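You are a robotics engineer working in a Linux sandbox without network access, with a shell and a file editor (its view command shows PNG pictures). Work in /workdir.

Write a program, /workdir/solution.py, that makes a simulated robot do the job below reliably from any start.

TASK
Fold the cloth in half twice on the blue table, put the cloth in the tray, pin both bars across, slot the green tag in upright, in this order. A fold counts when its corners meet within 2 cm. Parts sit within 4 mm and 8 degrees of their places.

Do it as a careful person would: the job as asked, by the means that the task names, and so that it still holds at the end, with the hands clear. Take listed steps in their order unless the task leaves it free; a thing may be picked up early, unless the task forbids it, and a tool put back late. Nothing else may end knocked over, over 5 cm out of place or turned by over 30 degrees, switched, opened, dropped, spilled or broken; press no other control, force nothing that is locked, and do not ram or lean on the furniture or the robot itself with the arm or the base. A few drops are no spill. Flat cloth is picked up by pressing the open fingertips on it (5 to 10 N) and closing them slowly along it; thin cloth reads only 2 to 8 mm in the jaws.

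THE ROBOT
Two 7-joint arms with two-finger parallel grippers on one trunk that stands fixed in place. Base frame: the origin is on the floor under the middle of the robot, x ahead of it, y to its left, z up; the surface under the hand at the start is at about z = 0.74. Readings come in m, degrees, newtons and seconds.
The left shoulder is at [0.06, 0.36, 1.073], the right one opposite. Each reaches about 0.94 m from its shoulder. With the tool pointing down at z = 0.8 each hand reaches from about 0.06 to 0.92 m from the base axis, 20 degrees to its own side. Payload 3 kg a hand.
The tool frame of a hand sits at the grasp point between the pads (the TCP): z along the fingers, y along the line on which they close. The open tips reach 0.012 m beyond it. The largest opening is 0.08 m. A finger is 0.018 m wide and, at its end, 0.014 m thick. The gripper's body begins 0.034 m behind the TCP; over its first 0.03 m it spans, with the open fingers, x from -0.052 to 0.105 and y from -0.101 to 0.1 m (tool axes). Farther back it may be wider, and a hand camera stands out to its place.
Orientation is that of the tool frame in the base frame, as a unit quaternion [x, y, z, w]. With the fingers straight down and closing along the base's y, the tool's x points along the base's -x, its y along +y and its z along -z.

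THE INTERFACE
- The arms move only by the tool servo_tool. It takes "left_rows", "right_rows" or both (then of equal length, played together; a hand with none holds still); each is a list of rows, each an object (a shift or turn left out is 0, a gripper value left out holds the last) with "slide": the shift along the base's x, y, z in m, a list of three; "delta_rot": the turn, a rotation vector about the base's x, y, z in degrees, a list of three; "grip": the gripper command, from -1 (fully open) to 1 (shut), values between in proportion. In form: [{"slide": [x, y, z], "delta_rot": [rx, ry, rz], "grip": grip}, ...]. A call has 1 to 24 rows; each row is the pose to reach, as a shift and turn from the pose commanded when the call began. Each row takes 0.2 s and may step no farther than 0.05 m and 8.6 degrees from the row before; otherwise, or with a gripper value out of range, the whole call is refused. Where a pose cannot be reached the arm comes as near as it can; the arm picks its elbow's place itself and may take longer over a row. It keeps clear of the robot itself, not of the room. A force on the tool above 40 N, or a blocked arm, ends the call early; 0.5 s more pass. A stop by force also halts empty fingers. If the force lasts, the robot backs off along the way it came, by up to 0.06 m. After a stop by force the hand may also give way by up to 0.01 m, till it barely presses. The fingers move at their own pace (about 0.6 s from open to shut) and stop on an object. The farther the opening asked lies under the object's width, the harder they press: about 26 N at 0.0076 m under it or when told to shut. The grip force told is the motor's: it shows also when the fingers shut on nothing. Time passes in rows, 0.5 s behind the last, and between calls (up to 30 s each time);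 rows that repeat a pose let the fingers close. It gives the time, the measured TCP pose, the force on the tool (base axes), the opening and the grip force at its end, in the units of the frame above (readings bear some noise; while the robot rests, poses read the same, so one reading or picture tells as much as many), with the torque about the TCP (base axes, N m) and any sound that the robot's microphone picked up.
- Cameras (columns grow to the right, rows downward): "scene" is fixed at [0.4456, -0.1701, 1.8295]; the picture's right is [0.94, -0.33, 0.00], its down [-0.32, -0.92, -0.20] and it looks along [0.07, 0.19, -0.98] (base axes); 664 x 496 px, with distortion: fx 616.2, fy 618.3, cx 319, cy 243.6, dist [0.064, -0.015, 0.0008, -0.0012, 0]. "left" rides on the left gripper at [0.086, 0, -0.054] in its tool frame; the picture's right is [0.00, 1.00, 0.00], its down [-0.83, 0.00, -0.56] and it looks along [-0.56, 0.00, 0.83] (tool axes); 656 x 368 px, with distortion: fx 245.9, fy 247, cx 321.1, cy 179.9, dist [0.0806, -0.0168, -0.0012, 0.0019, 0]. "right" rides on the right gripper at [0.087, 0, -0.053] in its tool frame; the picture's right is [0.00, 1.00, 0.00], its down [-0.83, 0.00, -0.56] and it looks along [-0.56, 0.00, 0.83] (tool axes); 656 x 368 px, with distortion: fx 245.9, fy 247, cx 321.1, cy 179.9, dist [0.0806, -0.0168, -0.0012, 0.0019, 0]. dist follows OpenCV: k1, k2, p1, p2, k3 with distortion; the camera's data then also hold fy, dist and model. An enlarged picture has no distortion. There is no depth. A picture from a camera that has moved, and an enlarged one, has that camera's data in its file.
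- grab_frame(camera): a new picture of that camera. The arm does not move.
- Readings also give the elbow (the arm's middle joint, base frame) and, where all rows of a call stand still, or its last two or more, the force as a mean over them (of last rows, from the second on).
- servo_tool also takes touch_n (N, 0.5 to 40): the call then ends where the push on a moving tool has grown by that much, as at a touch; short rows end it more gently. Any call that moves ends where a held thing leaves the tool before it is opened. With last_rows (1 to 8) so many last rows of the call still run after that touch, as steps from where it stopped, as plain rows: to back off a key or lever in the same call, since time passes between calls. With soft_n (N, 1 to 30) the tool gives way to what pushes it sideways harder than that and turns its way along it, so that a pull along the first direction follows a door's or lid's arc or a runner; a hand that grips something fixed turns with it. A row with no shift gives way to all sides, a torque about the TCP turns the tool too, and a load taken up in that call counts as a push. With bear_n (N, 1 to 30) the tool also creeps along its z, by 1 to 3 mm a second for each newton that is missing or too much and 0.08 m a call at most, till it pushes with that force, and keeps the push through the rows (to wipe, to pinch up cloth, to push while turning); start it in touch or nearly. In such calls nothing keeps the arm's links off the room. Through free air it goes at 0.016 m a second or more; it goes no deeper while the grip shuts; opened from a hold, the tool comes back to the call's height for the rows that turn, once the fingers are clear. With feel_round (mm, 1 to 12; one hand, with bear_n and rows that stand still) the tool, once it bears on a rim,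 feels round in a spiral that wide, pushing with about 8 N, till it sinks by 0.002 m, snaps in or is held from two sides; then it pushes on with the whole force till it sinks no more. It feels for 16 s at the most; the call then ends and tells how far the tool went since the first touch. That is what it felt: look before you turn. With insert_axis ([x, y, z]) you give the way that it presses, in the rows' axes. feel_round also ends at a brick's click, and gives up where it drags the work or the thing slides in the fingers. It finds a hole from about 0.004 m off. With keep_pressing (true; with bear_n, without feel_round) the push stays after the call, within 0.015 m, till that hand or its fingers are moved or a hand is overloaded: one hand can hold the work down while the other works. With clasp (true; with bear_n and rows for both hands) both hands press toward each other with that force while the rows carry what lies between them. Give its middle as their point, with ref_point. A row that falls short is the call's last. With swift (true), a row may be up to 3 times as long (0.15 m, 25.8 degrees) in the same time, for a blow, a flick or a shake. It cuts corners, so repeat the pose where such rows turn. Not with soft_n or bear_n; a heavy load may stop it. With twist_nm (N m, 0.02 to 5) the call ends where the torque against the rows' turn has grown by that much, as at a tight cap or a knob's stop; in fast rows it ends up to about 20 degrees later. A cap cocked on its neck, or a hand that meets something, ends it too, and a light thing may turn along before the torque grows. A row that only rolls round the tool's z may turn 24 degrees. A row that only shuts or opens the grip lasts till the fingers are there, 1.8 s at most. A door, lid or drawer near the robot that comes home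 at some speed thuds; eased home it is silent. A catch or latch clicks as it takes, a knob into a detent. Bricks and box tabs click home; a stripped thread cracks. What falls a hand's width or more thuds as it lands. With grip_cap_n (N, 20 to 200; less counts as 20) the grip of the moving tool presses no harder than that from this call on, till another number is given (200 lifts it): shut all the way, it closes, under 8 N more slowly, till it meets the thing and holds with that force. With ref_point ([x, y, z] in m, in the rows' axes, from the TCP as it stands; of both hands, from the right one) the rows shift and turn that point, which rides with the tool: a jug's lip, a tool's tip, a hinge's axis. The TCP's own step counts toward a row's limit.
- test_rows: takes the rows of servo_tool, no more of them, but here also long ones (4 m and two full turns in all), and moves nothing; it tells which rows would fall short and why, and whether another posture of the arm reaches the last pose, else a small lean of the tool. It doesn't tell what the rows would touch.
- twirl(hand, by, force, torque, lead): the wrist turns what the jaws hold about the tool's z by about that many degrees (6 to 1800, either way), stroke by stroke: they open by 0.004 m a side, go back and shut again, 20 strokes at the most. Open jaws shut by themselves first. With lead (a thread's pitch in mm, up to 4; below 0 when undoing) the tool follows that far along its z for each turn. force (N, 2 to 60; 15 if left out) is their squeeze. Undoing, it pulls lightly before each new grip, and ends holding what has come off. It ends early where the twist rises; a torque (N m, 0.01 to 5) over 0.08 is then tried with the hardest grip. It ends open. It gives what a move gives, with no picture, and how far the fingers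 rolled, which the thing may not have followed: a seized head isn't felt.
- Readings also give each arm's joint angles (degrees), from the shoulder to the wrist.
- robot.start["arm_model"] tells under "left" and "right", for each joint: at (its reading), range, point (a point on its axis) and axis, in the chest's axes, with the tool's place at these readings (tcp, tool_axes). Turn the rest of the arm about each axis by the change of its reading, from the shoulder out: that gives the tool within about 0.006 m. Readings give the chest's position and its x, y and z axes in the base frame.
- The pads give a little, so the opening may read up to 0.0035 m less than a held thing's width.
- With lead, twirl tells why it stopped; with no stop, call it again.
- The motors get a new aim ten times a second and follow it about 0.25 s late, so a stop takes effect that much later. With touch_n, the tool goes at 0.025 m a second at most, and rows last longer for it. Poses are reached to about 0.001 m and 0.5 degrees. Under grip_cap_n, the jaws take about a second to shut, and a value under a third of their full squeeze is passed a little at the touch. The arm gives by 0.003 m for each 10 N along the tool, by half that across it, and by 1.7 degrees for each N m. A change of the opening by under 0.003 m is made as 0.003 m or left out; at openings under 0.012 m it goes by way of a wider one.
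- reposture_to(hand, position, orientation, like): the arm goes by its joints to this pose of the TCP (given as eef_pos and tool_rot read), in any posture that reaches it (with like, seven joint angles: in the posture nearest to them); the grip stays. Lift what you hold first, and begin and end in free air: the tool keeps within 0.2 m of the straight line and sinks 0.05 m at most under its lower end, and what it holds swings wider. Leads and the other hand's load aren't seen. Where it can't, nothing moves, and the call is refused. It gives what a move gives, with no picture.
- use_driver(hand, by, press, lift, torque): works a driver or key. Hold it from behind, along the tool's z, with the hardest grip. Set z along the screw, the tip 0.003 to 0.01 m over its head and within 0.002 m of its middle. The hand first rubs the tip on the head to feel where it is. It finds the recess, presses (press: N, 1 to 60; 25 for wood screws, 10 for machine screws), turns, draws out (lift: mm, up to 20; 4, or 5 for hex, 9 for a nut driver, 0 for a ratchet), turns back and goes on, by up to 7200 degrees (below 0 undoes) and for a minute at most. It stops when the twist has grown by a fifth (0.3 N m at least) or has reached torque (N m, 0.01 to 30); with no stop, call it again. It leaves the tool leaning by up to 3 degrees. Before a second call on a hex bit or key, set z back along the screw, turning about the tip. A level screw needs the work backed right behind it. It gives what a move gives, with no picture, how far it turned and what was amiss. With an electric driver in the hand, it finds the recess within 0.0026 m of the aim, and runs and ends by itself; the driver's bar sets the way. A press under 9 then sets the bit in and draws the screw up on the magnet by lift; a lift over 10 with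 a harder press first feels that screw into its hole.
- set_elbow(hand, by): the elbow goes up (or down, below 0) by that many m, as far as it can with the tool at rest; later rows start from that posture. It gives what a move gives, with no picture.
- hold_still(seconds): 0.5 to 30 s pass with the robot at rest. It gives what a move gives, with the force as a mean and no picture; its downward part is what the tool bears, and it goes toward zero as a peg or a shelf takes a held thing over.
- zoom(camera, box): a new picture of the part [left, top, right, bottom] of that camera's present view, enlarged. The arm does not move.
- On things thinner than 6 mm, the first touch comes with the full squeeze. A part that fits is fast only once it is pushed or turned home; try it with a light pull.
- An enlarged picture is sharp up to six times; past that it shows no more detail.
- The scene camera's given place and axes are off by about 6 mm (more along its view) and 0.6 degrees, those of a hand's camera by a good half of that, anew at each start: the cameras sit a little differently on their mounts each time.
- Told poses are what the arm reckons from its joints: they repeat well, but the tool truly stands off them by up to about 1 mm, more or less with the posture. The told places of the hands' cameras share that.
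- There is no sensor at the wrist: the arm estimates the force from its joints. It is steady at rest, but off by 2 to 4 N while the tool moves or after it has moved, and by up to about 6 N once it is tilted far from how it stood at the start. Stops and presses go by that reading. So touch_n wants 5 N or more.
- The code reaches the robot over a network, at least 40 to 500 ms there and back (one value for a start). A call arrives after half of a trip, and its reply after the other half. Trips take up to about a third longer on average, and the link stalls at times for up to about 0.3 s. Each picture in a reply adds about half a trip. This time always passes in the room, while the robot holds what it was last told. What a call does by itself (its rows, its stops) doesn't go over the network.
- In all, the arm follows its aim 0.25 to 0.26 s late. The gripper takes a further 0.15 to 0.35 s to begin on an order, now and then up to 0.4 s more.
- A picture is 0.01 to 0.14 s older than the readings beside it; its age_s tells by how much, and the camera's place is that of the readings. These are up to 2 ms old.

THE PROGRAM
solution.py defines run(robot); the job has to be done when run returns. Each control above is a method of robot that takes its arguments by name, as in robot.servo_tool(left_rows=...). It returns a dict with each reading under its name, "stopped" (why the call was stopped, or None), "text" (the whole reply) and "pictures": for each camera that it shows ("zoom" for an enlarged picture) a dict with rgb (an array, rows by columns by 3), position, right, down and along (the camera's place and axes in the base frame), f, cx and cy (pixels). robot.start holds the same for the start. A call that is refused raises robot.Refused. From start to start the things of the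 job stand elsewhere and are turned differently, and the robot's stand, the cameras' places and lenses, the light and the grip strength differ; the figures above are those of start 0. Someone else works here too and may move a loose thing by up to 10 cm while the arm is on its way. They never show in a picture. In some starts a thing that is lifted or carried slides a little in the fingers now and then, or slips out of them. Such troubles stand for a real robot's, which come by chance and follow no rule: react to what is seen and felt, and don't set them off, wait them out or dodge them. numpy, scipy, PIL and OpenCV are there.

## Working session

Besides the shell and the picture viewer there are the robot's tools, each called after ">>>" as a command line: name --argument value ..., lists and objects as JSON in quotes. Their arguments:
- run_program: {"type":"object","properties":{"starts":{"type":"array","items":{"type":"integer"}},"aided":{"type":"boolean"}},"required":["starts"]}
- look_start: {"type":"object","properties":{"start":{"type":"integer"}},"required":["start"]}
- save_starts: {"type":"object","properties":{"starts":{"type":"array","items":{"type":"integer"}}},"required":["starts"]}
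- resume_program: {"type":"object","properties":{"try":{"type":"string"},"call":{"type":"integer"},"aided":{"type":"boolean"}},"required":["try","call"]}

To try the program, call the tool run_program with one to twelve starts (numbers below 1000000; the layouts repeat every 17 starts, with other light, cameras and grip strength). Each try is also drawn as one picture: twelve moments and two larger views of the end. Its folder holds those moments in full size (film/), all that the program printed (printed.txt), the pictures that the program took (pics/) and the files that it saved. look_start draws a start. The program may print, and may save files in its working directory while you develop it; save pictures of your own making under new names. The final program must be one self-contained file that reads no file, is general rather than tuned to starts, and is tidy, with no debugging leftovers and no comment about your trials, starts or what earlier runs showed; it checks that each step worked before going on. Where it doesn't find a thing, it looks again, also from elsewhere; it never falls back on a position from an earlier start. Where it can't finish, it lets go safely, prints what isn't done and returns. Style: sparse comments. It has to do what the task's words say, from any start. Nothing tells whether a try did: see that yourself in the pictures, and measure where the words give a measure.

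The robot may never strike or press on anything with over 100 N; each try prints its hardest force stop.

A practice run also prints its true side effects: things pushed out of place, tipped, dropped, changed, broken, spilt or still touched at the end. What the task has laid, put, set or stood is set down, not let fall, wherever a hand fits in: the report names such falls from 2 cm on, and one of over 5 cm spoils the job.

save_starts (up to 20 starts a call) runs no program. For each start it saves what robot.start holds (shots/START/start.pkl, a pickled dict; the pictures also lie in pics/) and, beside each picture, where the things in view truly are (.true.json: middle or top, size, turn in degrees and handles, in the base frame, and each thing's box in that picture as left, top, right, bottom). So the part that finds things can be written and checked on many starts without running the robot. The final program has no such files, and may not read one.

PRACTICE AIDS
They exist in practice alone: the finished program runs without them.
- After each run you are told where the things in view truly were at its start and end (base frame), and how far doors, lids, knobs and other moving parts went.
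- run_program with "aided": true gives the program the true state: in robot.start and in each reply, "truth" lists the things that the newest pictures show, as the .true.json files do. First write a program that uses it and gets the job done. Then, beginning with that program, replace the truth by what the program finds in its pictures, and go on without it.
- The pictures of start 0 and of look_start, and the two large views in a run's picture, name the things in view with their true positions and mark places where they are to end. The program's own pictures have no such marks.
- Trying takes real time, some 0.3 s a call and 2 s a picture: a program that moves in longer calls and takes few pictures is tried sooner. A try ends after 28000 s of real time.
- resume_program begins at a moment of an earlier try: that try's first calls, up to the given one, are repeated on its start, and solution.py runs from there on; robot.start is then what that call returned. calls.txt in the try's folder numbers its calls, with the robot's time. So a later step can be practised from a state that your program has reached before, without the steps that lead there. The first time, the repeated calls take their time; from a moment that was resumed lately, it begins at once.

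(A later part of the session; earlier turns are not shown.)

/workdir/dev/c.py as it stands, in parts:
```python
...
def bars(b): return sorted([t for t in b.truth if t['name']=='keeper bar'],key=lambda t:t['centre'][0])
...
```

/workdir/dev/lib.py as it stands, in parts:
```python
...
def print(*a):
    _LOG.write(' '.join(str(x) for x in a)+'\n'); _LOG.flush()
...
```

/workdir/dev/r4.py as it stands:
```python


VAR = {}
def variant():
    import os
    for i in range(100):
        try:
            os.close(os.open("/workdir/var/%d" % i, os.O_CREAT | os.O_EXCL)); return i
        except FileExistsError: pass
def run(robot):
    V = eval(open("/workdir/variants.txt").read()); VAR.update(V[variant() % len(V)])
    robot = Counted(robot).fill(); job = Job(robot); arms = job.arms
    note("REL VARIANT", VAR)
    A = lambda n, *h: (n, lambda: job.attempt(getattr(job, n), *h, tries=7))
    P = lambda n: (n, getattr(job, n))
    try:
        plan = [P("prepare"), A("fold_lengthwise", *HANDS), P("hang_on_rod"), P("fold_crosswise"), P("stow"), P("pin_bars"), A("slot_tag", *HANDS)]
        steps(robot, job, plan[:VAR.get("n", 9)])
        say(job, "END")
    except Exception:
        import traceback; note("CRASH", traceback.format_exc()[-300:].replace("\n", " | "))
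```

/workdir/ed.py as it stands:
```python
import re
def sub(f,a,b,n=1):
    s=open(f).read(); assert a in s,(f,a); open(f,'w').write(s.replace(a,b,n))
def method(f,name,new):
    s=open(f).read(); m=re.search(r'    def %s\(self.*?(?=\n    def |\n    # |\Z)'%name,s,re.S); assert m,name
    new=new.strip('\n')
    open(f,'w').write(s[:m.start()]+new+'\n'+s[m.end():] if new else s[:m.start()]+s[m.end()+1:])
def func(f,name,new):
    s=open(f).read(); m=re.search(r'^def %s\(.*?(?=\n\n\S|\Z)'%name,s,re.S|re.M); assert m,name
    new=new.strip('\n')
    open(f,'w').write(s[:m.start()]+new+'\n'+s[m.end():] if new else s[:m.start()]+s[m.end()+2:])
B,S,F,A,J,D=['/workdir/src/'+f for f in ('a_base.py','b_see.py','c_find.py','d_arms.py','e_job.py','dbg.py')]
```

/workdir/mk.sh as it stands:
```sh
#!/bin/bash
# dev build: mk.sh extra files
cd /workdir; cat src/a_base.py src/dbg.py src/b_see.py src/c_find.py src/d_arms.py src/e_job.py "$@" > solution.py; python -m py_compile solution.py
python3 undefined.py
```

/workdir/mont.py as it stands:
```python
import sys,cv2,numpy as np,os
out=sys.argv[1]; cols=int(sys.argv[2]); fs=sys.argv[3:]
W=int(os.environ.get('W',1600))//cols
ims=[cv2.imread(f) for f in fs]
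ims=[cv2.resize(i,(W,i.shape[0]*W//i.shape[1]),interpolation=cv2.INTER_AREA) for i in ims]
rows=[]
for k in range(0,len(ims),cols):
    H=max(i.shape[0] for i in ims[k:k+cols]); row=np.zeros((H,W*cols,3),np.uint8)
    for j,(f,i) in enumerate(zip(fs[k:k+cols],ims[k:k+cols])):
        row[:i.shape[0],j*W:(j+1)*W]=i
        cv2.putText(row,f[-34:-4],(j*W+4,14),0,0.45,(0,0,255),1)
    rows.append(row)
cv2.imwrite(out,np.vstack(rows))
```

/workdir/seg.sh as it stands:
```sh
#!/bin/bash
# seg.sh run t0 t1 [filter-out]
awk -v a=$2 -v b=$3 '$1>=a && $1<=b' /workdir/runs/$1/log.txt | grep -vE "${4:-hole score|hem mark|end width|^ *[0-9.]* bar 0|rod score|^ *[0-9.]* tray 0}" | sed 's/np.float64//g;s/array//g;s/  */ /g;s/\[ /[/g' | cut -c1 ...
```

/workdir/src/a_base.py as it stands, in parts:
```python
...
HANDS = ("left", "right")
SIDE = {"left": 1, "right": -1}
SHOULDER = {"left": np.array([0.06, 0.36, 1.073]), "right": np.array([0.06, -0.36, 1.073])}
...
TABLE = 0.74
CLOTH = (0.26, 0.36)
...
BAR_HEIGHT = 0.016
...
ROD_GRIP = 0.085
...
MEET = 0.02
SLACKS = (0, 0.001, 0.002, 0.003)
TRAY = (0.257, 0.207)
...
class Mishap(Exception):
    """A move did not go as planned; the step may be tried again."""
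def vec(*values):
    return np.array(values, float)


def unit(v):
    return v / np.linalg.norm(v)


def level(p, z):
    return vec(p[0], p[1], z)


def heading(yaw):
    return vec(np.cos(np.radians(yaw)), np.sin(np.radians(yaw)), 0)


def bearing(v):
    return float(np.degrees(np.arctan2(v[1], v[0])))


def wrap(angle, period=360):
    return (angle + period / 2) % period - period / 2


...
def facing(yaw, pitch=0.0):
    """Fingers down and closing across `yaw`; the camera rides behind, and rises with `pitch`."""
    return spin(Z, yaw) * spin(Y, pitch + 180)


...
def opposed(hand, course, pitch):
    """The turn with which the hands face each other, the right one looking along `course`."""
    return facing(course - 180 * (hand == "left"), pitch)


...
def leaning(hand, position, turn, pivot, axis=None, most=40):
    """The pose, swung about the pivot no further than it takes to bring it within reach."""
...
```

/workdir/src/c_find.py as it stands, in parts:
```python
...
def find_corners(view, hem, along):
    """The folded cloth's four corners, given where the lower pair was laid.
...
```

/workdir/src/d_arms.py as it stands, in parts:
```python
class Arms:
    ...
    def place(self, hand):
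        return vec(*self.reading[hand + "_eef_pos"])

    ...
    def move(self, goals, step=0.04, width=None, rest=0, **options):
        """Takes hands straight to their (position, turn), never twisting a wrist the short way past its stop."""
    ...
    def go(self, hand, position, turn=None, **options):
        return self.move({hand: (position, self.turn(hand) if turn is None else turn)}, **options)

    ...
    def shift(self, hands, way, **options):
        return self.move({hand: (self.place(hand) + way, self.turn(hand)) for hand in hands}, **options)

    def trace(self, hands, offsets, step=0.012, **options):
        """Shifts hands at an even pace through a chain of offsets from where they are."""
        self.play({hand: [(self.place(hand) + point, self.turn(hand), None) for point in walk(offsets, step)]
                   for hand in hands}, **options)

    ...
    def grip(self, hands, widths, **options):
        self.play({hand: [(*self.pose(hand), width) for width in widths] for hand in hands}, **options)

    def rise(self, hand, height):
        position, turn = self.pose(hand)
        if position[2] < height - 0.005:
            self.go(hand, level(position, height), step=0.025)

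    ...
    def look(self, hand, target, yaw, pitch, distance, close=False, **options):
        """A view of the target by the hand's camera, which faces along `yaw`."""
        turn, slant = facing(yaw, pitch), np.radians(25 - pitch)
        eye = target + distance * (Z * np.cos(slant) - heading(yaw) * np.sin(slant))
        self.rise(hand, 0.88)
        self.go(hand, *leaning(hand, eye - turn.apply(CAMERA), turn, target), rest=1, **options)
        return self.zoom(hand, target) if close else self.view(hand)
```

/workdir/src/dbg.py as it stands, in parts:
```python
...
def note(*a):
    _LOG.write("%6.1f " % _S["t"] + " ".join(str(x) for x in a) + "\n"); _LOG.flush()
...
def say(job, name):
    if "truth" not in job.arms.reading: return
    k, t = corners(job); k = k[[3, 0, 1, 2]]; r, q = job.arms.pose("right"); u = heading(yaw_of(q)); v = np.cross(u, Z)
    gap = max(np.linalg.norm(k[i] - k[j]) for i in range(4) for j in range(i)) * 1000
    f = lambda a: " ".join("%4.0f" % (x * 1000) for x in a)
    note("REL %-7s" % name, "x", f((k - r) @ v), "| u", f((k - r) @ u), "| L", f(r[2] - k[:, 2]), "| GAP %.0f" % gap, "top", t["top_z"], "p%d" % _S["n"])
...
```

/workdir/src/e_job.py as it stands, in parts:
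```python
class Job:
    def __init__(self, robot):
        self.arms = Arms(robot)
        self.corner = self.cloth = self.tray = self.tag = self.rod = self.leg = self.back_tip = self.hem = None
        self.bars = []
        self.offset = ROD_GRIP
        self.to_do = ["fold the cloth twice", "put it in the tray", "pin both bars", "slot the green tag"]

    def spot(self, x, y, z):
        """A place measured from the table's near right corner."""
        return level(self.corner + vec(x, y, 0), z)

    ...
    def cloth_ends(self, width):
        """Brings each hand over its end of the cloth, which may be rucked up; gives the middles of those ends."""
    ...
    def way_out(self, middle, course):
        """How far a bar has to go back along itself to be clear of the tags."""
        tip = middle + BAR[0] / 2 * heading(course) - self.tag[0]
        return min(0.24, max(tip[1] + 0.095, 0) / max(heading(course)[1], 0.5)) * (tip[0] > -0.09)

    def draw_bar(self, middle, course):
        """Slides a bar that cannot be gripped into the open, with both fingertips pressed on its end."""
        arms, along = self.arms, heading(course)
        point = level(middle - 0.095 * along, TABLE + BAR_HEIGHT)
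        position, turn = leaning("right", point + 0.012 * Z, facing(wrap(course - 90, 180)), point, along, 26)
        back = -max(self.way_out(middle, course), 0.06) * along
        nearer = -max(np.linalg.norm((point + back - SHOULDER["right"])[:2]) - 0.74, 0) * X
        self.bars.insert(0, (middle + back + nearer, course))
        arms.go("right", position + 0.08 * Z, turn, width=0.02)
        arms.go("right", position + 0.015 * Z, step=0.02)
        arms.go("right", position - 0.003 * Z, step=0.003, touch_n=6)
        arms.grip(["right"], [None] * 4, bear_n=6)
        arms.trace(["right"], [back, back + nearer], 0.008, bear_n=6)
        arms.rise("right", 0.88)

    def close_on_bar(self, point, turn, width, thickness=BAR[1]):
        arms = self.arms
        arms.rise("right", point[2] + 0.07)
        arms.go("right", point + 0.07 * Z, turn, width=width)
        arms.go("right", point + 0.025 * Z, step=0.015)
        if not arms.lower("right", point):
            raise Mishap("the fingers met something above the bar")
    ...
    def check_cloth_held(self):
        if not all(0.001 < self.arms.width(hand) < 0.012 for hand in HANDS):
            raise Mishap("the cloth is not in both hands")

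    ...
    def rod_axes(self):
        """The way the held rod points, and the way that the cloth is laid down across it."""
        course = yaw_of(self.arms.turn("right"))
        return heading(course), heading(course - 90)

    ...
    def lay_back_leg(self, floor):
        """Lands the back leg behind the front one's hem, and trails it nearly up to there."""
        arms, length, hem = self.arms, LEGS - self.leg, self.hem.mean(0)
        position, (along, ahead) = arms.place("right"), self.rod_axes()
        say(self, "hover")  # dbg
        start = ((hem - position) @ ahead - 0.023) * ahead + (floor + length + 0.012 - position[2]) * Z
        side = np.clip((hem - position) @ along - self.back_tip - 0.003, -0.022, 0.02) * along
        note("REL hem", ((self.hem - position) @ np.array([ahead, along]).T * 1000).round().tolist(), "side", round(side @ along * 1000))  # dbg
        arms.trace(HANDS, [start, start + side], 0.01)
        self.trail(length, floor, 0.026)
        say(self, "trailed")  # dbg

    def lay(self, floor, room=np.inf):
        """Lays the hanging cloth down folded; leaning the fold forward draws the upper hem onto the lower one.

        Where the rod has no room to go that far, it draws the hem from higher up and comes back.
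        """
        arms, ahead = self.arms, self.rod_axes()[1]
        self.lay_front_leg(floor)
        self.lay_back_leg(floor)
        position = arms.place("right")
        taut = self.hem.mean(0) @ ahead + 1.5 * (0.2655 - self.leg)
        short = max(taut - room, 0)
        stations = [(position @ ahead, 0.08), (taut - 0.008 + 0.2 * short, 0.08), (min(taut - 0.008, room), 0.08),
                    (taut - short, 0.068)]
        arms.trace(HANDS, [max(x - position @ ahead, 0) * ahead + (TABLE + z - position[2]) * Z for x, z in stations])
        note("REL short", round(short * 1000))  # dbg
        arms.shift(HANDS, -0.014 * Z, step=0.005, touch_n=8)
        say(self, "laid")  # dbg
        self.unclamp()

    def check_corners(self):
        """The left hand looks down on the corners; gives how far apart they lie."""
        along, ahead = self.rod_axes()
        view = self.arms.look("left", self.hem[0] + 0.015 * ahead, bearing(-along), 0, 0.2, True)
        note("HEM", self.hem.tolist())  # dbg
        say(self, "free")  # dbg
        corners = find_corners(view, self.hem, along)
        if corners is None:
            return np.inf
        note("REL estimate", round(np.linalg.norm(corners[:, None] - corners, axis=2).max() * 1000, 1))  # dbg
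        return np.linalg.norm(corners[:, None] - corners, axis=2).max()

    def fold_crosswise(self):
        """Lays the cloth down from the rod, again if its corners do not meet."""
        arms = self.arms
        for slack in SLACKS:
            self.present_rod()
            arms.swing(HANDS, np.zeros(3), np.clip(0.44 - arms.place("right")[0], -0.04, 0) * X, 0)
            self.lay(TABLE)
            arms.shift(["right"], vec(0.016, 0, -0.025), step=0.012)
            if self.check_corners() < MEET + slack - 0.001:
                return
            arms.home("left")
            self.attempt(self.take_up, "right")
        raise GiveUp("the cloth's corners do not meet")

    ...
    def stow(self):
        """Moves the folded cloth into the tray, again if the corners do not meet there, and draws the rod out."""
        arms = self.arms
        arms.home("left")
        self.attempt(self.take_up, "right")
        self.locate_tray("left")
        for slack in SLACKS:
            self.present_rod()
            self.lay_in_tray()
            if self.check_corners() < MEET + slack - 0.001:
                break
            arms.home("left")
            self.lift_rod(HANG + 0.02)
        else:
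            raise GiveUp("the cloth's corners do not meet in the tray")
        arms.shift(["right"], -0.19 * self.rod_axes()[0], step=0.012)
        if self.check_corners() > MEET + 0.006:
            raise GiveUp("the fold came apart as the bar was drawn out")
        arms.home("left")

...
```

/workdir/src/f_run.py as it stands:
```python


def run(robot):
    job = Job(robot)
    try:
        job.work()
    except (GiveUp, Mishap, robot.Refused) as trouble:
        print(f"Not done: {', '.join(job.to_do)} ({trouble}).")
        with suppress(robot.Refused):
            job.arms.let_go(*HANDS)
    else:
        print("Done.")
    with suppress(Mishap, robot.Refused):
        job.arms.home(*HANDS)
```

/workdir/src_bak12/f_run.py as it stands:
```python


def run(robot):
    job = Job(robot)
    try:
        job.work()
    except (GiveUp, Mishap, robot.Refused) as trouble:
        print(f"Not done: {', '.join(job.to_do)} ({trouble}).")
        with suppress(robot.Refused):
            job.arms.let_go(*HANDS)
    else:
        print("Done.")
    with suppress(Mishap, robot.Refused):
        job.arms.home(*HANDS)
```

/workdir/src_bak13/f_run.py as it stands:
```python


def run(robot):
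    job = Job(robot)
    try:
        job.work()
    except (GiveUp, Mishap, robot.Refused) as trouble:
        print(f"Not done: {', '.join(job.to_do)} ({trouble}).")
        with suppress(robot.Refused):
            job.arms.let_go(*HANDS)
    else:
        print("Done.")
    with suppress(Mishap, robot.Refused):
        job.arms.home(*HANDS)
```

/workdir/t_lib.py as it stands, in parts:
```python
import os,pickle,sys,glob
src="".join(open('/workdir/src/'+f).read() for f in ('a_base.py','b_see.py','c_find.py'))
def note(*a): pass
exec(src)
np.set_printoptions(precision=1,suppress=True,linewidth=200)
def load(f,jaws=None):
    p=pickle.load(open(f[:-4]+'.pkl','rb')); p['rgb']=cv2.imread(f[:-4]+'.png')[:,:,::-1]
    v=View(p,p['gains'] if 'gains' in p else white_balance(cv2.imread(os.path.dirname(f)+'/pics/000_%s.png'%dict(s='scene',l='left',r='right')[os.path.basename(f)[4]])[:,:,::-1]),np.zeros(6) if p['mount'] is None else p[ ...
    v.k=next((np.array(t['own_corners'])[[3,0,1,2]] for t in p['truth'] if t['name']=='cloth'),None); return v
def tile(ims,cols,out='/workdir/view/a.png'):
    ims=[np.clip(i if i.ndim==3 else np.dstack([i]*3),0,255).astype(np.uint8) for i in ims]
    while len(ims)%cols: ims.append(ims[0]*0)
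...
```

```bash
cd /workdir && ls runs/123_start139 | grep -v "^[0-9]" ; cat t_gap.py | head -40; cat t_tray.py | head -30
```

```text
calls.txt
film
film.png
log.txt
pics
printed.txt
solution.py
exec(open('t_lib.py').read())
import re
ims=[]
for d in sorted(sum([glob.glob('runs/%s*'%a) for a in sys.argv[1:]],[])):
  hem=None;last=None
  for l in open(d+'/log.txt'):
    m=re.search(r'HEM (.*)',l)
    if m: hem=np.array(eval(m[1]))
    m=re.search(r'REL (TABLE|free) .* p(\d+)',l)
    if not m: continue
    f='%s/%03d_lz.png'%(d,int(m[2]))
    if not os.path.exists(f): continue
    v=load(f); r,q=v.p['poses']['right']; along=heading(yaw_of(q)); ahead=np.cross(along,Z); k=v.k
    if k is None: continue
    if last is not None and np.allclose(last,hem): continue
    last=hem
    find_corners(v,hem,along); plan,white,labels,c=DBG
    im=plan.rgb.copy(); im[labels>0]*=(0.3,0.3,1.5); im[white&~cv2.erode(white.astype(np.uint8),np.ones((3,3))).astype(bool)]=(255,255,0); im=np.ascontiguousarray(np.clip(im,0,255).astype(np.uint8))
    for p in k: a,b=plan.index(p); cv2.circle(im,(int(b),int(a)),3,(0,255,0),-1)
    for p in c: a,b=plan.index(vec(*p,0)); cv2.circle(im,(int(b),int(a)),5,(255,0,0),1)
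    t=np.linalg.norm(k[:,None]-k,axis=2).max(); g=np.linalg.norm(c[:,None]-c,axis=2).max()
    e=lambda a,b:'(%3.0f,%3.0f)'%tuple(np.array([ahead[:2],along[:2]])@(a[:2]-b[:2])*1000)
    ims.append(im[::-1]); print(f[5:],'est %.0f true %.0f'%(g*1000,t*1000), 'FO',e(c[0],k[3]),'FI',e(c[1],k[2]),'outer-BI',e(c[2],k[1]),'BO',e(c[-1],k[0]))
tile(ims[:20],5)
import glob,pickle,time,sys
exec(open('src/a_base.py').read()+open('src/b_see.py').read()+open('src/c_find.py').read())
np.set_printoptions(precision=1,suppress=True,linewidth=200)
N=[]; note=lambda *a: N.append(a[1:3])
def load(f):
    P=pickle.load(open(f,'rb'))
    if P.get('rgb') is None: P['rgb']=cv2.imread(f[:-4]+'.png')[:,:,::-1]
    return P
for f in sorted(glob.glob('runs/064_*/0*_[lrs].pkl')):
    P=load(f); T=[t for t in P['truth'] if t['name']=='tray' and 'top' in t]
    if not T: continue
    T=T[0]; c=level(T['top'],RIM); h={'l':'left','r':'right'}.get(f[-5])
    v=View(P,P['mount'],P['widths'][h]) if h else View(P)
    if h and (np.linalg.norm((v.eye-c)[:2])>0.2 or v.eye[2]<1.0): continue
    if h and not P['mount'].any(): continue
    N.clear(); t=time.time(); r=find_tray(v,c+vec(.04,-.05,0),.12)
    print(f[14:-4],r and ((r[0]-c)[:2]*1000,round(float(r[1]),1)),N,'%.1f'%(time.time()-t))
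```

```bash
cd /workdir && W=150 ./seg.sh 123_start138 690 735; grep -n "passed its limit" runs/123_start146/log.txt | cut -c1-60; grep -h "survey" runs/123_start138/log.txt runs/123_start146/log.txt | sed 's/np.float64//g;s/array//g;s/  */ /g' | cut -c1-300
```

```text
 690.0 mv r [545.2 29.5 818.4] w21.5 F[-1 1 -1] J[18 35 20 113 -12 31 -46] 
 692.9 mv r [545.8 30. 790.3] w21.5 F[-1 0 -1] J[19 38 18 112 -13 28 -45] STOP stopped in row 10 (right hand): the force on the tool changed by as muc
 692.9 seat [0.68 0.22 -0.2 ]
 694.7 mv r [544.8 30.3 790.3] w33.5 F[-1 0 0] J[19 38 18 112 -13 28 -45] 
 696.1 mv r [545. 30.2 880.4] w33.5 F[0 -1 -1] J[16 28 23 114 -9 37 -47] 
 699.3 mv r [484.1 114.7 957.2] w79.6 F[1 -1 0] J[45 20 5 112 -14 43 59] 
 699.3 pic 081_r
 699.3 REL pinned [-0.5 -1.5 1.5 0.5]
 702.8 mv r [800.6 -259.1 957.3] w79.6 F[0 1 -1] J[9 48 -2 62 2 76 7] 
 702.8 pic 082_r
 702.8 grip None []
 705.6 mv r [846.7 -386.8 849.3] w19.9 F[0 0 -1] J[-2 61 -1 57 1 62 -12] 
 707.8 mv r [846.4 -389.9 783. ] w19.9 F[-1 -1 -1] J[-2 68 -1 54 1 58 -13] 
 710.0 mv r [847.1 -389. 768.6] w19.9 F[0 -1 0] J[-2 70 -1 52 1 57 -12] STOP stopped in row 7 (right hand): the force on the tool changed by as much a
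 711.4 mv r [847.4 -389. 768.6] w19.8 F[0 -2 6] J[-2 70 -1 52 1 57 -12] 
 713.5 mv r [855.7 -434.9 768.7] w19.8 F[-1 0 2] J[-5 76 -1 41 1 62 -16] STOP stopped in row 8 (right hand): the force on the tool passed its limit at
 713.5 MISHAP <lambda> stopped in row 8 (right hand): the force on the tool passed its limit at 40 N (the readings are from after the stop); the comma
 714.8 mv r [855.7 -434.7 768.7] w33.9 F[0 0 0] J[-5 76 -1 41 1 62 -16] 
 716.4 mv r [855.7 -434.7 879.1] w33.9 F[1 0 -2] J[-5 63 -1 48 1 68 -16] 
 718.1 mv r [764.6 -353.8 958. ] w80.0 F[0 -1 0] J[2 37 -2 81 1 67 0] 
 718.1 pic 083_r
 720.1 mv r [820.9 -330.9 958.1] w80.0 F[0 -1 0] J[3 52 -2 54 2 79 2] 
 720.1 pic 084_r
 720.1 grip None []
 722.2 mv r [854. -420.2 848.5] w20.0 F[0 0 0] J[-4 62 0 54 1 61 -15] 
 723.7 mv r [853.1 -421. 782.3] w20.0 F[0 -2 -1] J[-4 69 0 51 1 57 -15] 
 725.8 mv r [854.4 -421.2 769. ] w20.0 F[0 -1 0] J[-4 72 0 49 1 57 -15] STOP stopped in row 6 (right hand): the force on the tool changed by as much a
 727.2 mv r [854.8 -420.9 769. ] w20.0 F[-2 -1 6] J[-4 72 0 49 1 57 -15] 
 729.2 mv r [862.6 -472.8 769. ] w20.0 F[1 2 6] J[-8 83 0 28 1 66 -19] STOP out of reach
 729.2 STOP ['right hand out of reach, approached as far as the arm can: row 7 (row 7: the arm is stretched; short by 0.001 m and 0.0 degrees)'] [[-8.
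 729.2 MISHAP <lambda> out of reach
 731.5 mv r [862.3 -472.9 769.1] w34.1 F[0 0 0] J[-8 82 0 29 1 66 -19] 
 733.0 mv r [862.9 -474.4 874.6] w34.1 F[0 0 -1] J[-8 66 0 42 1 68 -19] 
 733.8 mv r [862.8 -474.3 881.7] w34.1 F[0 0 0] J[-8 66 0 43 1 69 -19] 
269: 365.8   mv r [ 842.2 -162.1  754.4] w20.1 F[0 0 0] J[ 2
270: 365.8 MISHAP <lambda> stopped in row 10 (right hand): t
 42.1 survey [ 0.4 -0.45 0.74] (([ 0.58, -0.23, 0.74]), 0.0) (([0.6 , 0.13, 0.78]), (0.011666741767022468)) (([ 0.74, -0.06, 0.81]), 90) [(([ 0.73, -0.24, 0.76]), 93.0), (([ 0.82, -0.29, 0.76]), 99.0)]
 36.8 survey [ 0.4 -0.3 0.74] (([ 0.57, -0.08, 0.74]), 2.0) (([0.59, 0.27, 0.78]), (0.5619807827408513)) (([0.75, 0.08, 0.81]), 90) [(([ 0.73, -0.12, 0.76]), 93.0), (([ 0.84, -0.04, 0.76]), 87.0)]
```

```bash
cd /workdir && W=150 ./seg.sh 123_start146 352 400; W=1400 python3 mont.py view/b.png 2 runs/123_start138/082_r.png runs/123_start138/083_r.png $(ls runs/123_start146/*_r.png | sed -n '28,29p')
```

```text
 352.0 mv r [484.3 267. 957.8] w80.1 F[1 -1 0] J[64 42 -9 76 -3 57 59] 
 352.0 pic 039_r
 352.0 REL pinned [-0.5 -0.5 -0.5 0. ]
 355.7 mv r [799.4 -45.9 953.7] w80.1 F[-1 0 0] J[27 57 -9 50 10 70 19] 
 355.7 pic 040_r
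 355.7 grip None []
 358.3 mv r [842. -101.1 847.7] w20.1 F[0 -1 -1] J[26 63 -12 56 7 50 20] 
 359.8 mv r [841.9 -101.1 782.9] w20.1 F[1 0 1] J[25 71 -12 51 7 46 21] 
 361.8 mv r [841.5 -101. 764.5] w20.1 F[1 -1 1] J[25 74 -11 49 7 46 21] 
 363.3 mv r [842.9 -100.4 758.2] w20.1 F[-1 -2 2] J[25 75 -11 47 7 46 21] 
 365.8 mv r [842.2 -162.1 754.4] w20.1 F[0 0 0] J[21 69 -10 59 8 40 16] STOP stopped in row 10 (right hand): the force on the tool passed its limit at
 365.8 MISHAP <lambda> stopped in row 10 (right hand): the force on the tool passed its limit at 40 N (the readings are from after the stop); the comm
 367.1 mv r [841.8 -161.4 754.4] w34.2 F[0 0 0] J[21 69 -10 60 8 40 16] 
 369.0 mv r [841.7 -161.8 879.3] w34.2 F[-1 -1 0] J[22 55 -11 66 7 47 16] 
 370.6 mv r [778.7 -135.8 959. ] w79.8 F[0 1 -1] J[22 49 -8 60 8 76 14] 
 370.6 pic 041_r
 372.8 mv r [821.2 -64.2 949.3] w79.8 F[0 -1 0] J[24 56 -7 52 8 63 17] 
 372.8 pic 042_r
 372.8 grip None []
 374.9 mv r [863.6 -141.8 848. ] w19.8 F[-2 0 0] J[24 63 -13 59 5 43 24] 
 376.4 mv r [863.9 -143.3 782. ] w19.8 F[0 0 0] J[23 71 -12 53 5 40 25] 
 378.3 mv r [864.7 -143. 770.7] w19.8 F[0 -2 2] J[23 73 -12 51 5 40 25] STOP stopped in row 6 (right hand): the force on the tool changed by as much a
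 379.8 mv r [865.2 -143.2 770.9] w19.8 F[-1 -1 3] J[23 73 -12 51 5 40 25] 
 384.2 mv r [791. -228.4 770.6] w19.8 F[5 0 12] J[21 53 -12 91 6 19 18] 
 385.9 mv r [787.9 -228.3 871.6] w19.8 F[0 0 -1] J[22 41 -13 95 4 28 18] 
 386.8 mv r [788.3 -228.7 880.4] w19.8 F[-1 -1 -1] J[22 40 -13 95 4 28 18] 
 388.4 mv r [778.7 -135.9 957.9] w80.1 F[1 -2 0] J[21 49 -7 60 6 76 15] 
 388.4 pic 043_r
 388.4 grip 0.085 []
 392.3 mv r [794.2 -219.4 825.3] w33.0 F[-1 -1 0] J[3 53 9 76 -3 50 -71] 
 394.3 mv r [794.9 -219.9 780.6] w33.0 F[1 0 1] J[3 58 9 74 -3 47 -71] 
 396.1 mv r [794.6 -219. 756.1] w33.0 F[0 -1 1] J[4 60 9 73 -4 45 -71] 
 397.4 mv r [794.5 -219.2 755.9] w21.6 F[-2 -1 2] J[3 60 9 73 -3 45 -72] 
 397.4 pic 044_r
 397.4 in hand [0.75 0.25 -0. ]
 399.3 mv r [794. -219.8 795.4] w21.6 F[0 -2 -2] J[3 56 10 75 -3 48 -71] 
```

View /workdir/view/b.png

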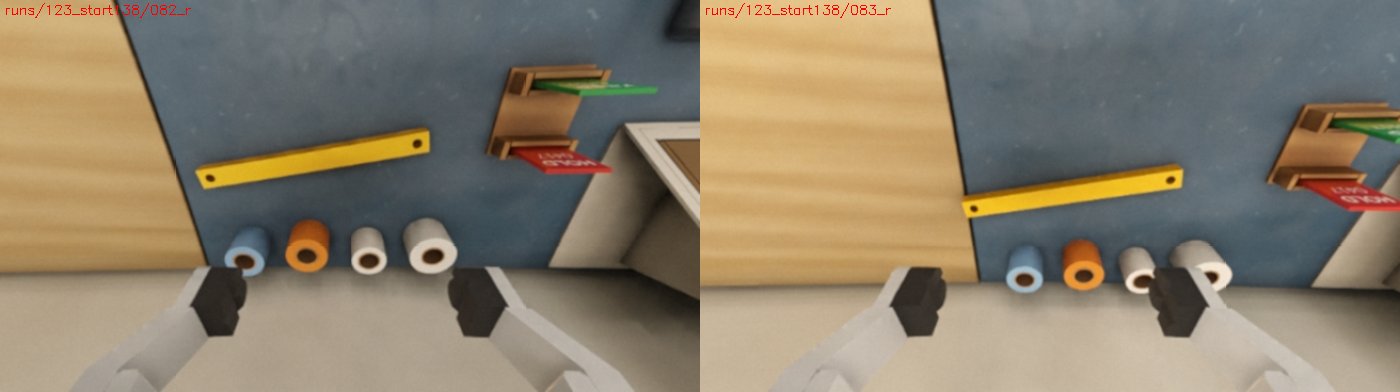

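```bash
cd /workdir && cp -r src src_bak14 && cat > /tmp/e1.py <<'EOF'
from ed import *
method(J,'draw_bar','''
    def draw_bar(self, middle, course):
        """Slides a bar that cannot be gripped into the open, with both fingertips pressed on its end."""
        arms, along, way = self.arms, heading(course), self.way_out(middle, course)
        point = level(middle - 0.095 * along, TABLE + BAR_HEIGHT)
        clear = point - way * along
        beyond = np.linalg.norm((clear - SHOULDER["right"])[:2]) - 0.74
        goal = clear + max(beyond, 0.06 - way, 0) * unit(self.spot(0.2, 0.08, point[2]) - clear)
        far = max(point, clear, key=lambda at: np.linalg.norm(at - SHOULDER["right"])) + 0.01 * X
        position, turn = leaning("right", far + 0.012 * Z, facing(wrap(course - 90, 180)), far, along, 26)
        position += point - far
        self.bars.insert(0, (middle + goal - point, course))
        arms.go("right", position + 0.08 * Z, turn, width=0.02)
        arms.go("right", position + 0.015 * Z, step=0.02)
        arms.go("right", position - 0.003 * Z, step=0.003, touch_n=6)
        arms.grip(["right"], [None] * 4, bear_n=6)
        if arms.place("right")[2] < position[2] - 0.005:
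            raise Mishap("the bar was missed")
        arms.trace(["right"], [clear - point, goal - point], 0.006, bear_n=6)
        arms.rise("right", 0.88)
''')
sub(J,'''        self.offset = ROD_GRIP
        self.to_do''','''        self.offset, self.aim = ROD_GRIP, vec(0, -0.003)
        self.to_do''')
sub(J,"- self.back_tip - 0.003, -0.022, 0.02)","- self.back_tip + self.aim[1], -0.026, 0.02)")
sub(J,"1.5 * (0.2655 - self.leg)","1.5 * (0.2678 - self.leg) + self.aim[0]")
method(J,'check_corners','''
    def corners_meet(self, slack):
        """The left hand looks down on the corners; if they lie apart, the next lay is aimed to make up for it."""
        along, ahead = self.rod_axes()
        view = self.arms.look("left", self.hem[0] + 0.015 * ahead, bearing(-along), 0, 0.2, True)
        note("HEM", self.hem.tolist())  # dbg
        say(self, "free")  # dbg
        corners = find_corners(view, self.hem, along)
        if corners is None:
            return False
        note("REL estimate", round(np.linalg.norm(corners[:, None] - corners, axis=2).max() * 1000, 1))  # dbg
        if np.linalg.norm(corners[:, None] - corners, axis=2).max() < MEET + slack:
            return True
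        miss = np.array([ahead, along])[:, :2] @ (corners[2:].mean(0) - corners[:2].mean(0))
        self.aim -= 0.8 * np.clip(miss - (0.003, -0.002), -0.008, 0.008)
        note("REL aim", self.aim * 1000)  # dbg
        return False
''')
sub(J,'''            if self.check_corners() < MEET + slack - 0.001:
                return
''','''            if slack == SLACKS[0]:
                self.aim[1] -= RETAKE_SHIFT
            if self.corners_meet(slack):
                return
''')
sub(J,"if self.check_corners() < MEET + slack - 0.001:\n                break","if self.corners_meet(slack):\n                break")
sub(J,"if self.check_corners() > MEET + 0.006:","if not self.corners_meet(0.006):")
sub(B,"SLACKS = (0, 0.001, 0.002, 0.003)","SLACKS = (-0.001, 0, 0.001, 0.002)\nRETAKE_SHIFT = 0.005")
EOF
PYTHONPATH=. python3 /tmp/e1.py && ./mk.sh src/f_run.py; for s in 141 143; do echo == $s; W=120 ./seg.sh 123_start$s 40 85 | cut -c1-150; done
```

```text
undefined: {}
unknown attrs: set()
== 141
 42.6 mv r [465.1 -30.6 1078.7] w80.0 F[-2 0 -1] J[35 -1 2 117 5 70 35] 
 42.6 pic 007_r
 42.6 mismatch 0.21439166
 42.6 mount right (([0.33, 0. , 0.04]), ([0.49, -0.65, -8.25]))
 42.6 survey [0.35 -0.25 0.74] (([0.53, -0.03, 0.74]), -2.0) (([0.54, 0.31, 0.78]), (0.6088984117601941)) (([0.7 , 0.14,
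 48.0 mv l [533.4 118. 859.9] w80.0 F[0 0 2] J[8 19 20 129 -18 37 -50] | r [523.2 -181.7 859.5] w80.0 F[1 1 -1] J[23 14 
 48.0 pic 008_l
 48.0 pic 009_r
 50.9 mv l [525. 127.9 762.8] w44.0 F[1 0 2] J[11 31 14 129 -31 24 -50] | r [525.5 -177.2 762.3] w44.0 F[0 0 -1] J[26 28
 53.1 mv l [525. 127.6 754.3] w44.0 F[-1 1 2] J[12 32 13 128 -31 24 -50] STOP stopped in row 6 (left hand): the force on
 55.2 mv r [525.4 -177.6 754.4] w44.0 F[-1 -1 2] J[26 30 -4 133 -6 20 -50] STOP stopped in row 6 (right hand): the force
 66.5 mv l [525.3 127.3 753.9] w0.0 F[-1 -2 4] J[11 33 13 128 -31 24 -50] | r [525.4 -177.2 754.2] w2.2 F[0 1 4] J[26 30
 66.5 MISHAP fold_lengthwise the cloth is not in both hands
 68.4 mv l [525.3 127.1 754. ] w33.8 F[1 -2 4] J[11 33 13 128 -31 24 -51] 
 70.4 mv l [524.7 127.9 878.2] w34.0 F[1 -1 -1] J[4 15 23 132 -18 36 -60] 
 77.3 mv r [525.5 -177.2 754.5] w34.3 F[-1 0 0] J[26 30 -4 133 -6 20 -50] 
 79.4 mv r [525.9 -177.7 877.5] w34.3 F[0 0 -3] J[26 12 -3 136 -6 36 -51] 
 81.1 mv l [524.6 128.4 878.8] w34.0 F[0 0 2] J[26 14 2 133 -9 35 -67] STOP settle
 82.5 mv l [525.5 124.5 860.1] w79.5 F[1 0 1] J[27 16 0 131 -8 35 -55] | r [525.8 -175.2 860.2] w80.0 F[-1 0 -1] J[24 14
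 82.5 pic 010_l
 82.5 pic 011_r
== 143
 43.4 mv l [505.1 76.3 859.7] w80.0 F[0 2 0] J[11 19 22 129 -18 38 -42] | r [515. -223.3 859.6] w80.0 F[1 0 0] J[21 11 -
 43.4 pic 008_l
 43.4 pic 009_r
 45.3 mv l [496.6 90. 762.1] w43.9 F[1 2 -1] J[14 31 16 129 -31 25 -42] | r [515.5 -212.8 762. ] w43.9 F[0 0 1] J[25 27 
 47.3 mv l [496.4 89.4 754.3] w43.9 F[-2 0 1] J[15 32 15 129 -32 25 -42] STOP stopped in row 6 (left hand): the force on
 49.3 mv r [516. -213.3 754.2] w43.9 F[1 0 1] J[24 28 -6 137 -6 18 -57] STOP stopped in row 7 (right hand): the force on
 53.0 mv l [496.5 89.1 754.1] w0.0 F[-1 -1 4] J[15 32 15 129 -32 24 -42] | r [515.7 -213.2 754. ] w2.3 F[1 0 5] J[24 28 
 53.0 MISHAP fold_lengthwise the cloth is not in both hands
 54.4 mv l [496.9 88.6 754.2] w33.6 F[1 -2 6] J[15 32 15 129 -32 24 -42] 
 56.2 mv l [495.7 89.6 878.2] w34.0 F[0 1 -1] J[7 14 25 133 -18 37 -52] 
 58.1 mv r [515.7 -213.1 754.3] w34.3 F[2 1 0] J[24 28 -6 137 -6 18 -57] 
 59.9 mv r [514.7 -213.9 877.4] w34.3 F[1 1 0] J[24 9 -5 140 -7 34 -58] 
 61.5 mv l [496.4 89.6 878. ] w34.0 F[-1 1 0] J[32 13 0 133 -7 36 -60] STOP settle
 63.2 mv l [496.3 87.1 860. ] w80.0 F[-1 2 -2] J[34 16 -1 132 -7 35 -48] | r [516.4 -212.3 859.7] w80.0 F[3 1 1] J[23 11
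 63.2 pic 010_l
 63.2 pic 011_r
 65.2 mv l [499.6 85.2 762.2] w43.9 F[0 2 -1] J[32 30 0 130 -12 23 -56] | r [516.8 -215.3 762.5] w43.9 F[2 -1 0] J[24 27
 67.1 mv l [500. 85.2 754.4] w43.9 F[0 1 -2] J[32 31 0 129 -13 22 -55] STOP stopped in row 7 (left hand): the force on t
 69.3 mv r [517.4 -214.9 754.1] w43.9 F[1 -1 1] J[24 28 -5 137 -7 18 -56] STOP stopped in row 8 (right hand): the force 
 74.7 mv l [500.1 84.7 754.1] w2.3 F[1 0 5] J[33 31 -1 129 -13 22 -55] | r [517. -215.2 753.9] w2.3 F[1 1 4] J[23 28 -5 
 76.2 mv l [499.6 85.7 797.6] w2.3 F[0 2 -1] J[33 25 0 130 -8 28 -47] | r [517.4 -215.8 796.5] w2.3 F[1 0 -2] J[21 21 -3
 78.4 mv l [500. 85.8 883.7] w2.3 F[1 1 -1] J[32 13 1 131 -7 39 -49] | r [516.9 -215.6 882.2] w2.3 F[2 0 0] J[20 8 -2 14
 82.2 mv l [679.3 69.9 878.6] w2.3 F[-1 1 0] J[26 38 1 93 -6 52 -60] | r [678.5 -230.4 877.3] w2.3 F[1 0 0] J[15 29 -2 1
```

```bash
cd /workdir && cat > t_pm.py <<'EOF'
import glob,re
for d in sorted(glob.glob('runs/1[012]*')):
    try: L=open(d+'/log.txt').read().split('\n')
    except: continue
    out=[]
    for i,l in enumerate(L):
        m=re.findall(r'([lr]) \[\s*([-\d.]+)\s+([-\d.]+)\s+([-\d.]+)\s*\] w([\d.]+) F\[([^\]]*)\] J\[([^\]]*)\]',l)
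        if len(m)==2 and float(m[0][3])<757 and float(m[0][4])<10 and 'w4' in L[i-1] and 'STOP' in L[i-1]:
            dt=float(l.split()[0])-float(L[i-1].split()[0])
            out.append(' '.join('%s w%s z%s Fz%s J3,5=%s,%s'%(h,w,z[1:],F.split()[2],J.split()[2],J.split()[4]) for h,x,y,z,w,F,J in m)+' dt%.0f'%dt)
    if out: print(d[5:].replace('_start',' '),' || '.join(out))
EOF
python3 t_pm.py | tail -62 | cut -c1-150
```

```text
100 94 l w0.0 z54.1 Fz6 J3,5=17,-29 r w2.2 z54.4 Fz5 J3,5=-15,10 dt16 || l w2.4 z53.8 Fz5 J3,5=2,-10 r w2.2 z54.4 Fz5 J3,5=-2,-10 dt8
100 95 l w2.2 z54.5 Fz5 J3,5=16,-29 r w2.2 z54.1 Fz5 J3,5=-5,-5 dt4
101 111 l w2.4 z54.7 Fz5 J3,5=18,-30 r w2.4 z54.2 Fz5 J3,5=-16,13 dt5
101 112 l w2.5 z54.4 Fz5 J3,5=15,-29 r w2.3 z54.3 Fz6 J3,5=-15,10 dt6
101 113 l w2.6 z54.5 Fz5 J3,5=17,-30 r w2.3 z54.1 Fz4 J3,5=-14,10 dt4
101 114 l w2.4 z54.4 Fz6 J3,5=16,-29 r w2.0 z55. Fz4 J3,5=-6,-7 dt10
101 115 l w2.4 z54.3 Fz4 J3,5=19,-31 r w2.1 z54.5 Fz6 J3,5=-7,-6 dt5
101 92 l w2.7 z53.3 Fz6 J3,5=14,-29 r w2.1 z54. Fz5 J3,5=-13,6 dt9
105 116 l w2.3 z54.1 Fz5 J3,5=18,-30 r w2.1 z54.3 Fz5 J3,5=-16,11 dt5
105 117 l w2.6 z54.5 Fz5 J3,5=17,-31 r w2.4 z54.2 Fz6 J3,5=-15,10 dt5
105 118 l w2.3 z54.4 Fz4 J3,5=12,-29 r w2.3 z54.5 Fz3 J3,5=-4,-7 dt4
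105 119 l w2.4 z54.5 Fz4 J3,5=17,-29 r w2.4 z54.3 Fz7 J3,5=-15,10 dt5
105 120 l w2.4 z54.6 Fz5 J3,5=18,-30 r w2.2 z54.4 Fz5 J3,5=-15,10 dt12
105 121 l w2.5 z55.2 Fz5 J3,5=20,-29 r w2.2 z54.3 Fz3 J3,5=-19,16 dt13
105 122 l w2.2 z54.2 Fz5 J3,5=15,-28 r w2.2 z54. Fz5 J3,5=-6,-5 dt4
105 123 l w2.4 z54.6 Fz5 J3,5=12,-29 r w2.1 z54.2 Fz7 J3,5=-4,-6 dt6
107 17 l w1.7 z54.8 Fz5 J3,5=17,-29 r w1.7 z54.2 Fz6 J3,5=-15,9 dt7
107 18 l w2.4 z54.2 Fz5 J3,5=18,-30 r w0.0 z54.3 Fz4 J3,5=-15,10 dt5 || l w2.4 z54.1 Fz5 J3,5=1,-10 r w2.4 z54.4 Fz5 J3,5=4,-20 dt6
107 20 l w0.0 z54.6 Fz5 J3,5=17,-29 r w2.3 z54.1 Fz6 J3,5=-7,-4 dt5 || l w1.6 z54.8 Fz4 J3,5=0,-10 r w2.3 z54.3 Fz5 J3,5=-6,-4 dt6
107 21 l w2.2 z54.5 Fz4 J3,5=13,-28 r w0.0 z54. Fz6 J3,5=-4,-7 dt12 || l w2.2 z54.4 Fz6 J3,5=0,-13 r w1.9 z54.6 Fz4 J3,5=-3,-8 dt11
107 23 l w2.3 z54.1 Fz5 J3,5=16,-29 r w2.2 z54. Fz4 J3,5=-14,8 dt5
107 24 l w2.3 z54. Fz4 J3,5=15,-30 r w2.2 z54.4 Fz5 J3,5=-4,-9 dt5
107 27 l w2.2 z54.1 Fz5 J3,5=15,-28 r w2.0 z54.4 Fz4 J3,5=-4,-7 dt5
107 34 l w2.4 z54.6 Fz4 J3,5=17,-30 r w0.0 z53.8 Fz5 J3,5=-7,-4 dt5 || l w2.4 z54.4 Fz4 J3,5=1,-11 r w2.2 z53.7 Fz4 J3,5=-6,-5 dt5
108 17 l w2.3 z54.7 Fz5 J3,5=17,-30 r w2.3 z54.2 Fz4 J3,5=-15,11 dt8
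108 20 l w2.3 z54.4 Fz3 J3,5=16,-29 r w2.3 z54.3 Fz5 J3,5=-6,-4 dt5
108 21 l w2.2 z54.4 Fz7 J3,5=13,-29 r w2.1 z54.3 Fz4 J3,5=-4,-7 dt12
108 24 l w2.3 z54.1 Fz5 J3,5=15,-31 r w2.3 z54.1 Fz4 J3,5=-4,-9 dt6
113 19 l w2.2 z54.4 Fz6 J3,5=22,-31 r w2.1 z53.9 Fz4 J3,5=-18,16 dt11
113 25 l w2.2 z54.5 Fz6 J3,5=19,-30 r w2.2 z54.2 Fz3 J3,5=-14,10 dt6
113 34 l w2.4 z54.4 Fz5 J3,5=18,-31 r w2.0 z53.8 Fz4 J3,5=-8,-5 dt5
113 37 l w2.2 z54.6 Fz3 J3,5=17,-30 r w2.0 z54.3 Fz4 J3,5=-6,-5 dt6
113 38 l w2.3 z54.5 Fz5 J3,5=12,-29 r w2.1 z54.1 Fz5 J3,5=-13,8 dt5
113 40 l w2.3 z54.3 Fz6 J3,5=18,-32 r w2.0 z54.1 Fz5 J3,5=-7,-6 dt6
113 41 l w2.2 z54.4 Fz5 J3,5=14,-30 r w2.1 z54.1 Fz5 J3,5=-13,7 dt4
113 45 l w2.3 z54.5 Fz5 J3,5=17,-30 r w2.3 z54.5 Fz4 J3,5=-14,9 dt6
114 19 l w2.2 z54.5 Fz4 J3,5=20,-29 r w2.1 z54.1 Fz5 J3,5=-19,17 dt20
114 25 l w2.2 z54.4 Fz6 J3,5=21,-32 r w2.2 z54.3 Fz6 J3,5=-15,10 dt5
114 34 l w2.4 z54.6 Fz6 J3,5=18,-30 r w2.0 z53.9 Fz4 J3,5=-7,-5 dt15
114 37 l w2.2 z54.6 Fz4 J3,5=17,-31 r w2.2 z54.4 Fz4 J3,5=-6,-4 dt4
114 38 l w2.3 z54.4 Fz7 J3,5=13,-30 r w2.1 z54.2 Fz6 J3,5=-13,8 dt10
114 40 l w2.3 z54.4 Fz6 J3,5=17,-32 r w2.0 z54. Fz6 J3,5=-7,-6 dt6
114 41 l w2.2 z54.4 Fz4 J3,5=15,-31 r w2.1 z54.2 Fz5 J3,5=-14,8 dt5
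114 45 l w2.3 z54.4 Fz5 J3,5=16,-29 r w2.3 z54.4 Fz5 J3,5=-14,9 dt11
115 124 l w2.4 z54.3 Fz5 J3,5=13,-31 r w2.2 z54.4 Fz5 J3,5=-4,-6 dt7
115 125 l w2.5 z54.5 Fz4 J3,5=18,-33 r w2.2 z54.4 Fz7 J3,5=-7,-7 dt6
115 126 l w2.4 z54. Fz4 J3,5=15,-32 r w2.2 z54.1 Fz4 J3,5=-4,-8 dt4
115 127 l w2.3 z55.1 Fz4 J3,5=21,-33 r w2.2 z54.1 Fz5 J3,5=-18,13 dt17
115 128 l w2.2 z54.2 Fz5 J3,5=19,-31 r w2.2 z53.7 Fz5 J3,5=-16,13 dt5
115 129 l w2.2 z54.9 Fz4 J3,5=16,-30 r w2.2 z54.3 Fz4 J3,5=-15,10 dt15
115 130 l w3.2 z54.5 Fz5 J3,5=17,-31 r w2.4 z54.2 Fz5 J3,5=-16,10 dt8
115 131 l w2.4 z54.3 Fz6 J3,5=16,-31 r w2.2 z54. Fz4 J3,5=-7,-6 dt6
123 138 l w2.2 z54.3 Fz6 J3,5=22,-32 r w2.1 z54.5 Fz5 J3,5=-20,18 dt5
123 139 l w2.3 z54.2 Fz5 J3,5=17,-31 r w2.3 z54.5 Fz5 J3,5=-15,10 dt6
123 140 l w2.2 z53.5 Fz7 J3,5=14,-31 r w2.2 z54.1 Fz6 J3,5=-4,-6 dt5
123 141 l w0.0 z53.9 Fz4 J3,5=13,-31 r w2.2 z54.2 Fz4 J3,5=-4,-6 dt11 || l w1.5 z54.2 Fz4 J3,5=1,-14 r w2.2 z54.1 Fz5 J3,5=-3,-6 dt6
123 142 l w2.2 z53.6 Fz5 J3,5=18,-32 r w2.2 z54.1 Fz4 J3,5=-7,-5 dt7
123 143 l w0.0 z54.1 Fz4 J3,5=15,-32 r w2.3 z54. Fz5 J3,5=-6,-6 dt4 || l w2.3 z54.1 Fz5 J3,5=-1,-13 r w2.3 z53.9 Fz4 J3,5=-5,-7 dt5
123 144 l w2.2 z53.9 Fz5 J3,5=22,-34 r w2.2 z54.1 Fz5 J3,5=-16,13 dt14
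123 145 l w2.2 z54. Fz5 J3,5=18,-31 r w2.2 z54.2 Fz5 J3,5=-18,15 dt5
123 146 l w2.4 z54.5 Fz5 J3,5=16,-30 r w2.1 z54.4 Fz6 J3,5=-16,11 dt5
123 147 l w2.4 z54.1 Fz6 J3,5=17,-31 r w2.2 z54.4 Fz5 J3,5=-14,8 dt5
```

```bash
cd /workdir && W=130 ./seg.sh 123_start141 84 400 "hole score|hem mark|^ *[0-9.]* bar 0|rod score|^ *[0-9.]* tray 0|mv " | cut -c1-150 | tr '\n' ';' | cut -c1-1800; echo; ls runs/123_start141/*.png | tr '\n' ' ' | sed 's/runs.123_start141.//g'
```

```text
 124.6 pic 012_r; 124.6 grip 0.085 [(([0.79, -0.11, 0.76]), 72.0)]; 134.0 pic 013_r; 134.0 in hand [2. -0.5 0. ]; 156.8 pic 014_r; 161.4 pic 015_l; 161.4 pic 016_r; 161.4 end width 96; 161.4 end width 130; 172.6 pic 017_r; 177.1 pic 018_l; 177.1 pic 019_r; 177.1 end width 94; 177.1 end width 130; 188.1 pic 020_r; 193.2 pic 021_l; 193.2 pic 022_r; 193.2 end width 130; 204.5 pic 023_r; 209.6 pic 024_l; 209.6 pic 025_r; 209.6 end width 130; 220.4 pic 026_r; 224.9 pic 027_l; 224.9 pic 028_r; 236.2 pic 029_r;

001_s.png 002_l.png 003_l.png 004_l.png 005_r.png 006_r.png 007_r.png 008_l.png 009_r.png 010_l.png 011_r.png 012_r.png 013_r.png 014_r.png 015_l.png 016_r.png 017_r.png 018_l.png 019_r.png 020_r.png 021_l.png 022_r.png 023_r.png 024_l.png 025_r.png 026_r.png 027_l.png 028_r.png 029_r.png film.png 
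```

```bash
cd /workdir && R=runs/123_start141; W=1400 python3 mont.py view/b.png 2 $R/010_l.png $R/011_r.png $R/015_l.png $R/017_r.png; cat > /tmp/e2.py <<'EOF'
from ed import *
method(J,'pinch_midline','''
    def pinch_midline(self):
        """Gathers both ends of the midline; the jaws stand a little askew, as the cloth's corners do."""
        arms, empty = self.arms, HANDS
        ends, course = self.cloth_ends(CLOTH[0]), self.cloth[1] + 90
        for width, force in ((0.044, 5), (0.05, 7), (0.056, 8)):
            arms.move({hand: (level(ends[hand] - SIDE[hand] * 0.026 * heading(course), TABLE + 0.022),
                              opposed(hand, course - 12, 5)) for hand in empty}, step=0.025, width=width)
            for hand in empty:
                arms.shift([hand], -0.014 * Z, step=0.002, touch_n=5)
            arms.grip(empty, [width, width, *np.linspace(width, 0, 9), 0, 0], bear_n=force, grip_cap_n=40)
            empty = [hand for hand in HANDS if arms.width(hand) <= 0.001]
            if not empty:
                break
            note("MISHAP midline", empty)  # dbg
            arms.shift(empty, 0.015 * Z)
        self.check_cloth_held()
        arms.move({hand: (arms.place(hand) + 0.045 * Z, opposed(hand, course, 5)) for hand in HANDS}, step=0.012)
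        arms.shift(HANDS, 0.085 * Z, step=0.012)
        self.check_cloth_held()
''')
EOF
PYTHONPATH=. python3 /tmp/e2.py; echo "[dict(n=2)]" > variants.txt; rm -f var/*; ./mk.sh dev/r4.py
```

```text
undefined: {}
unknown attrs: set()
```

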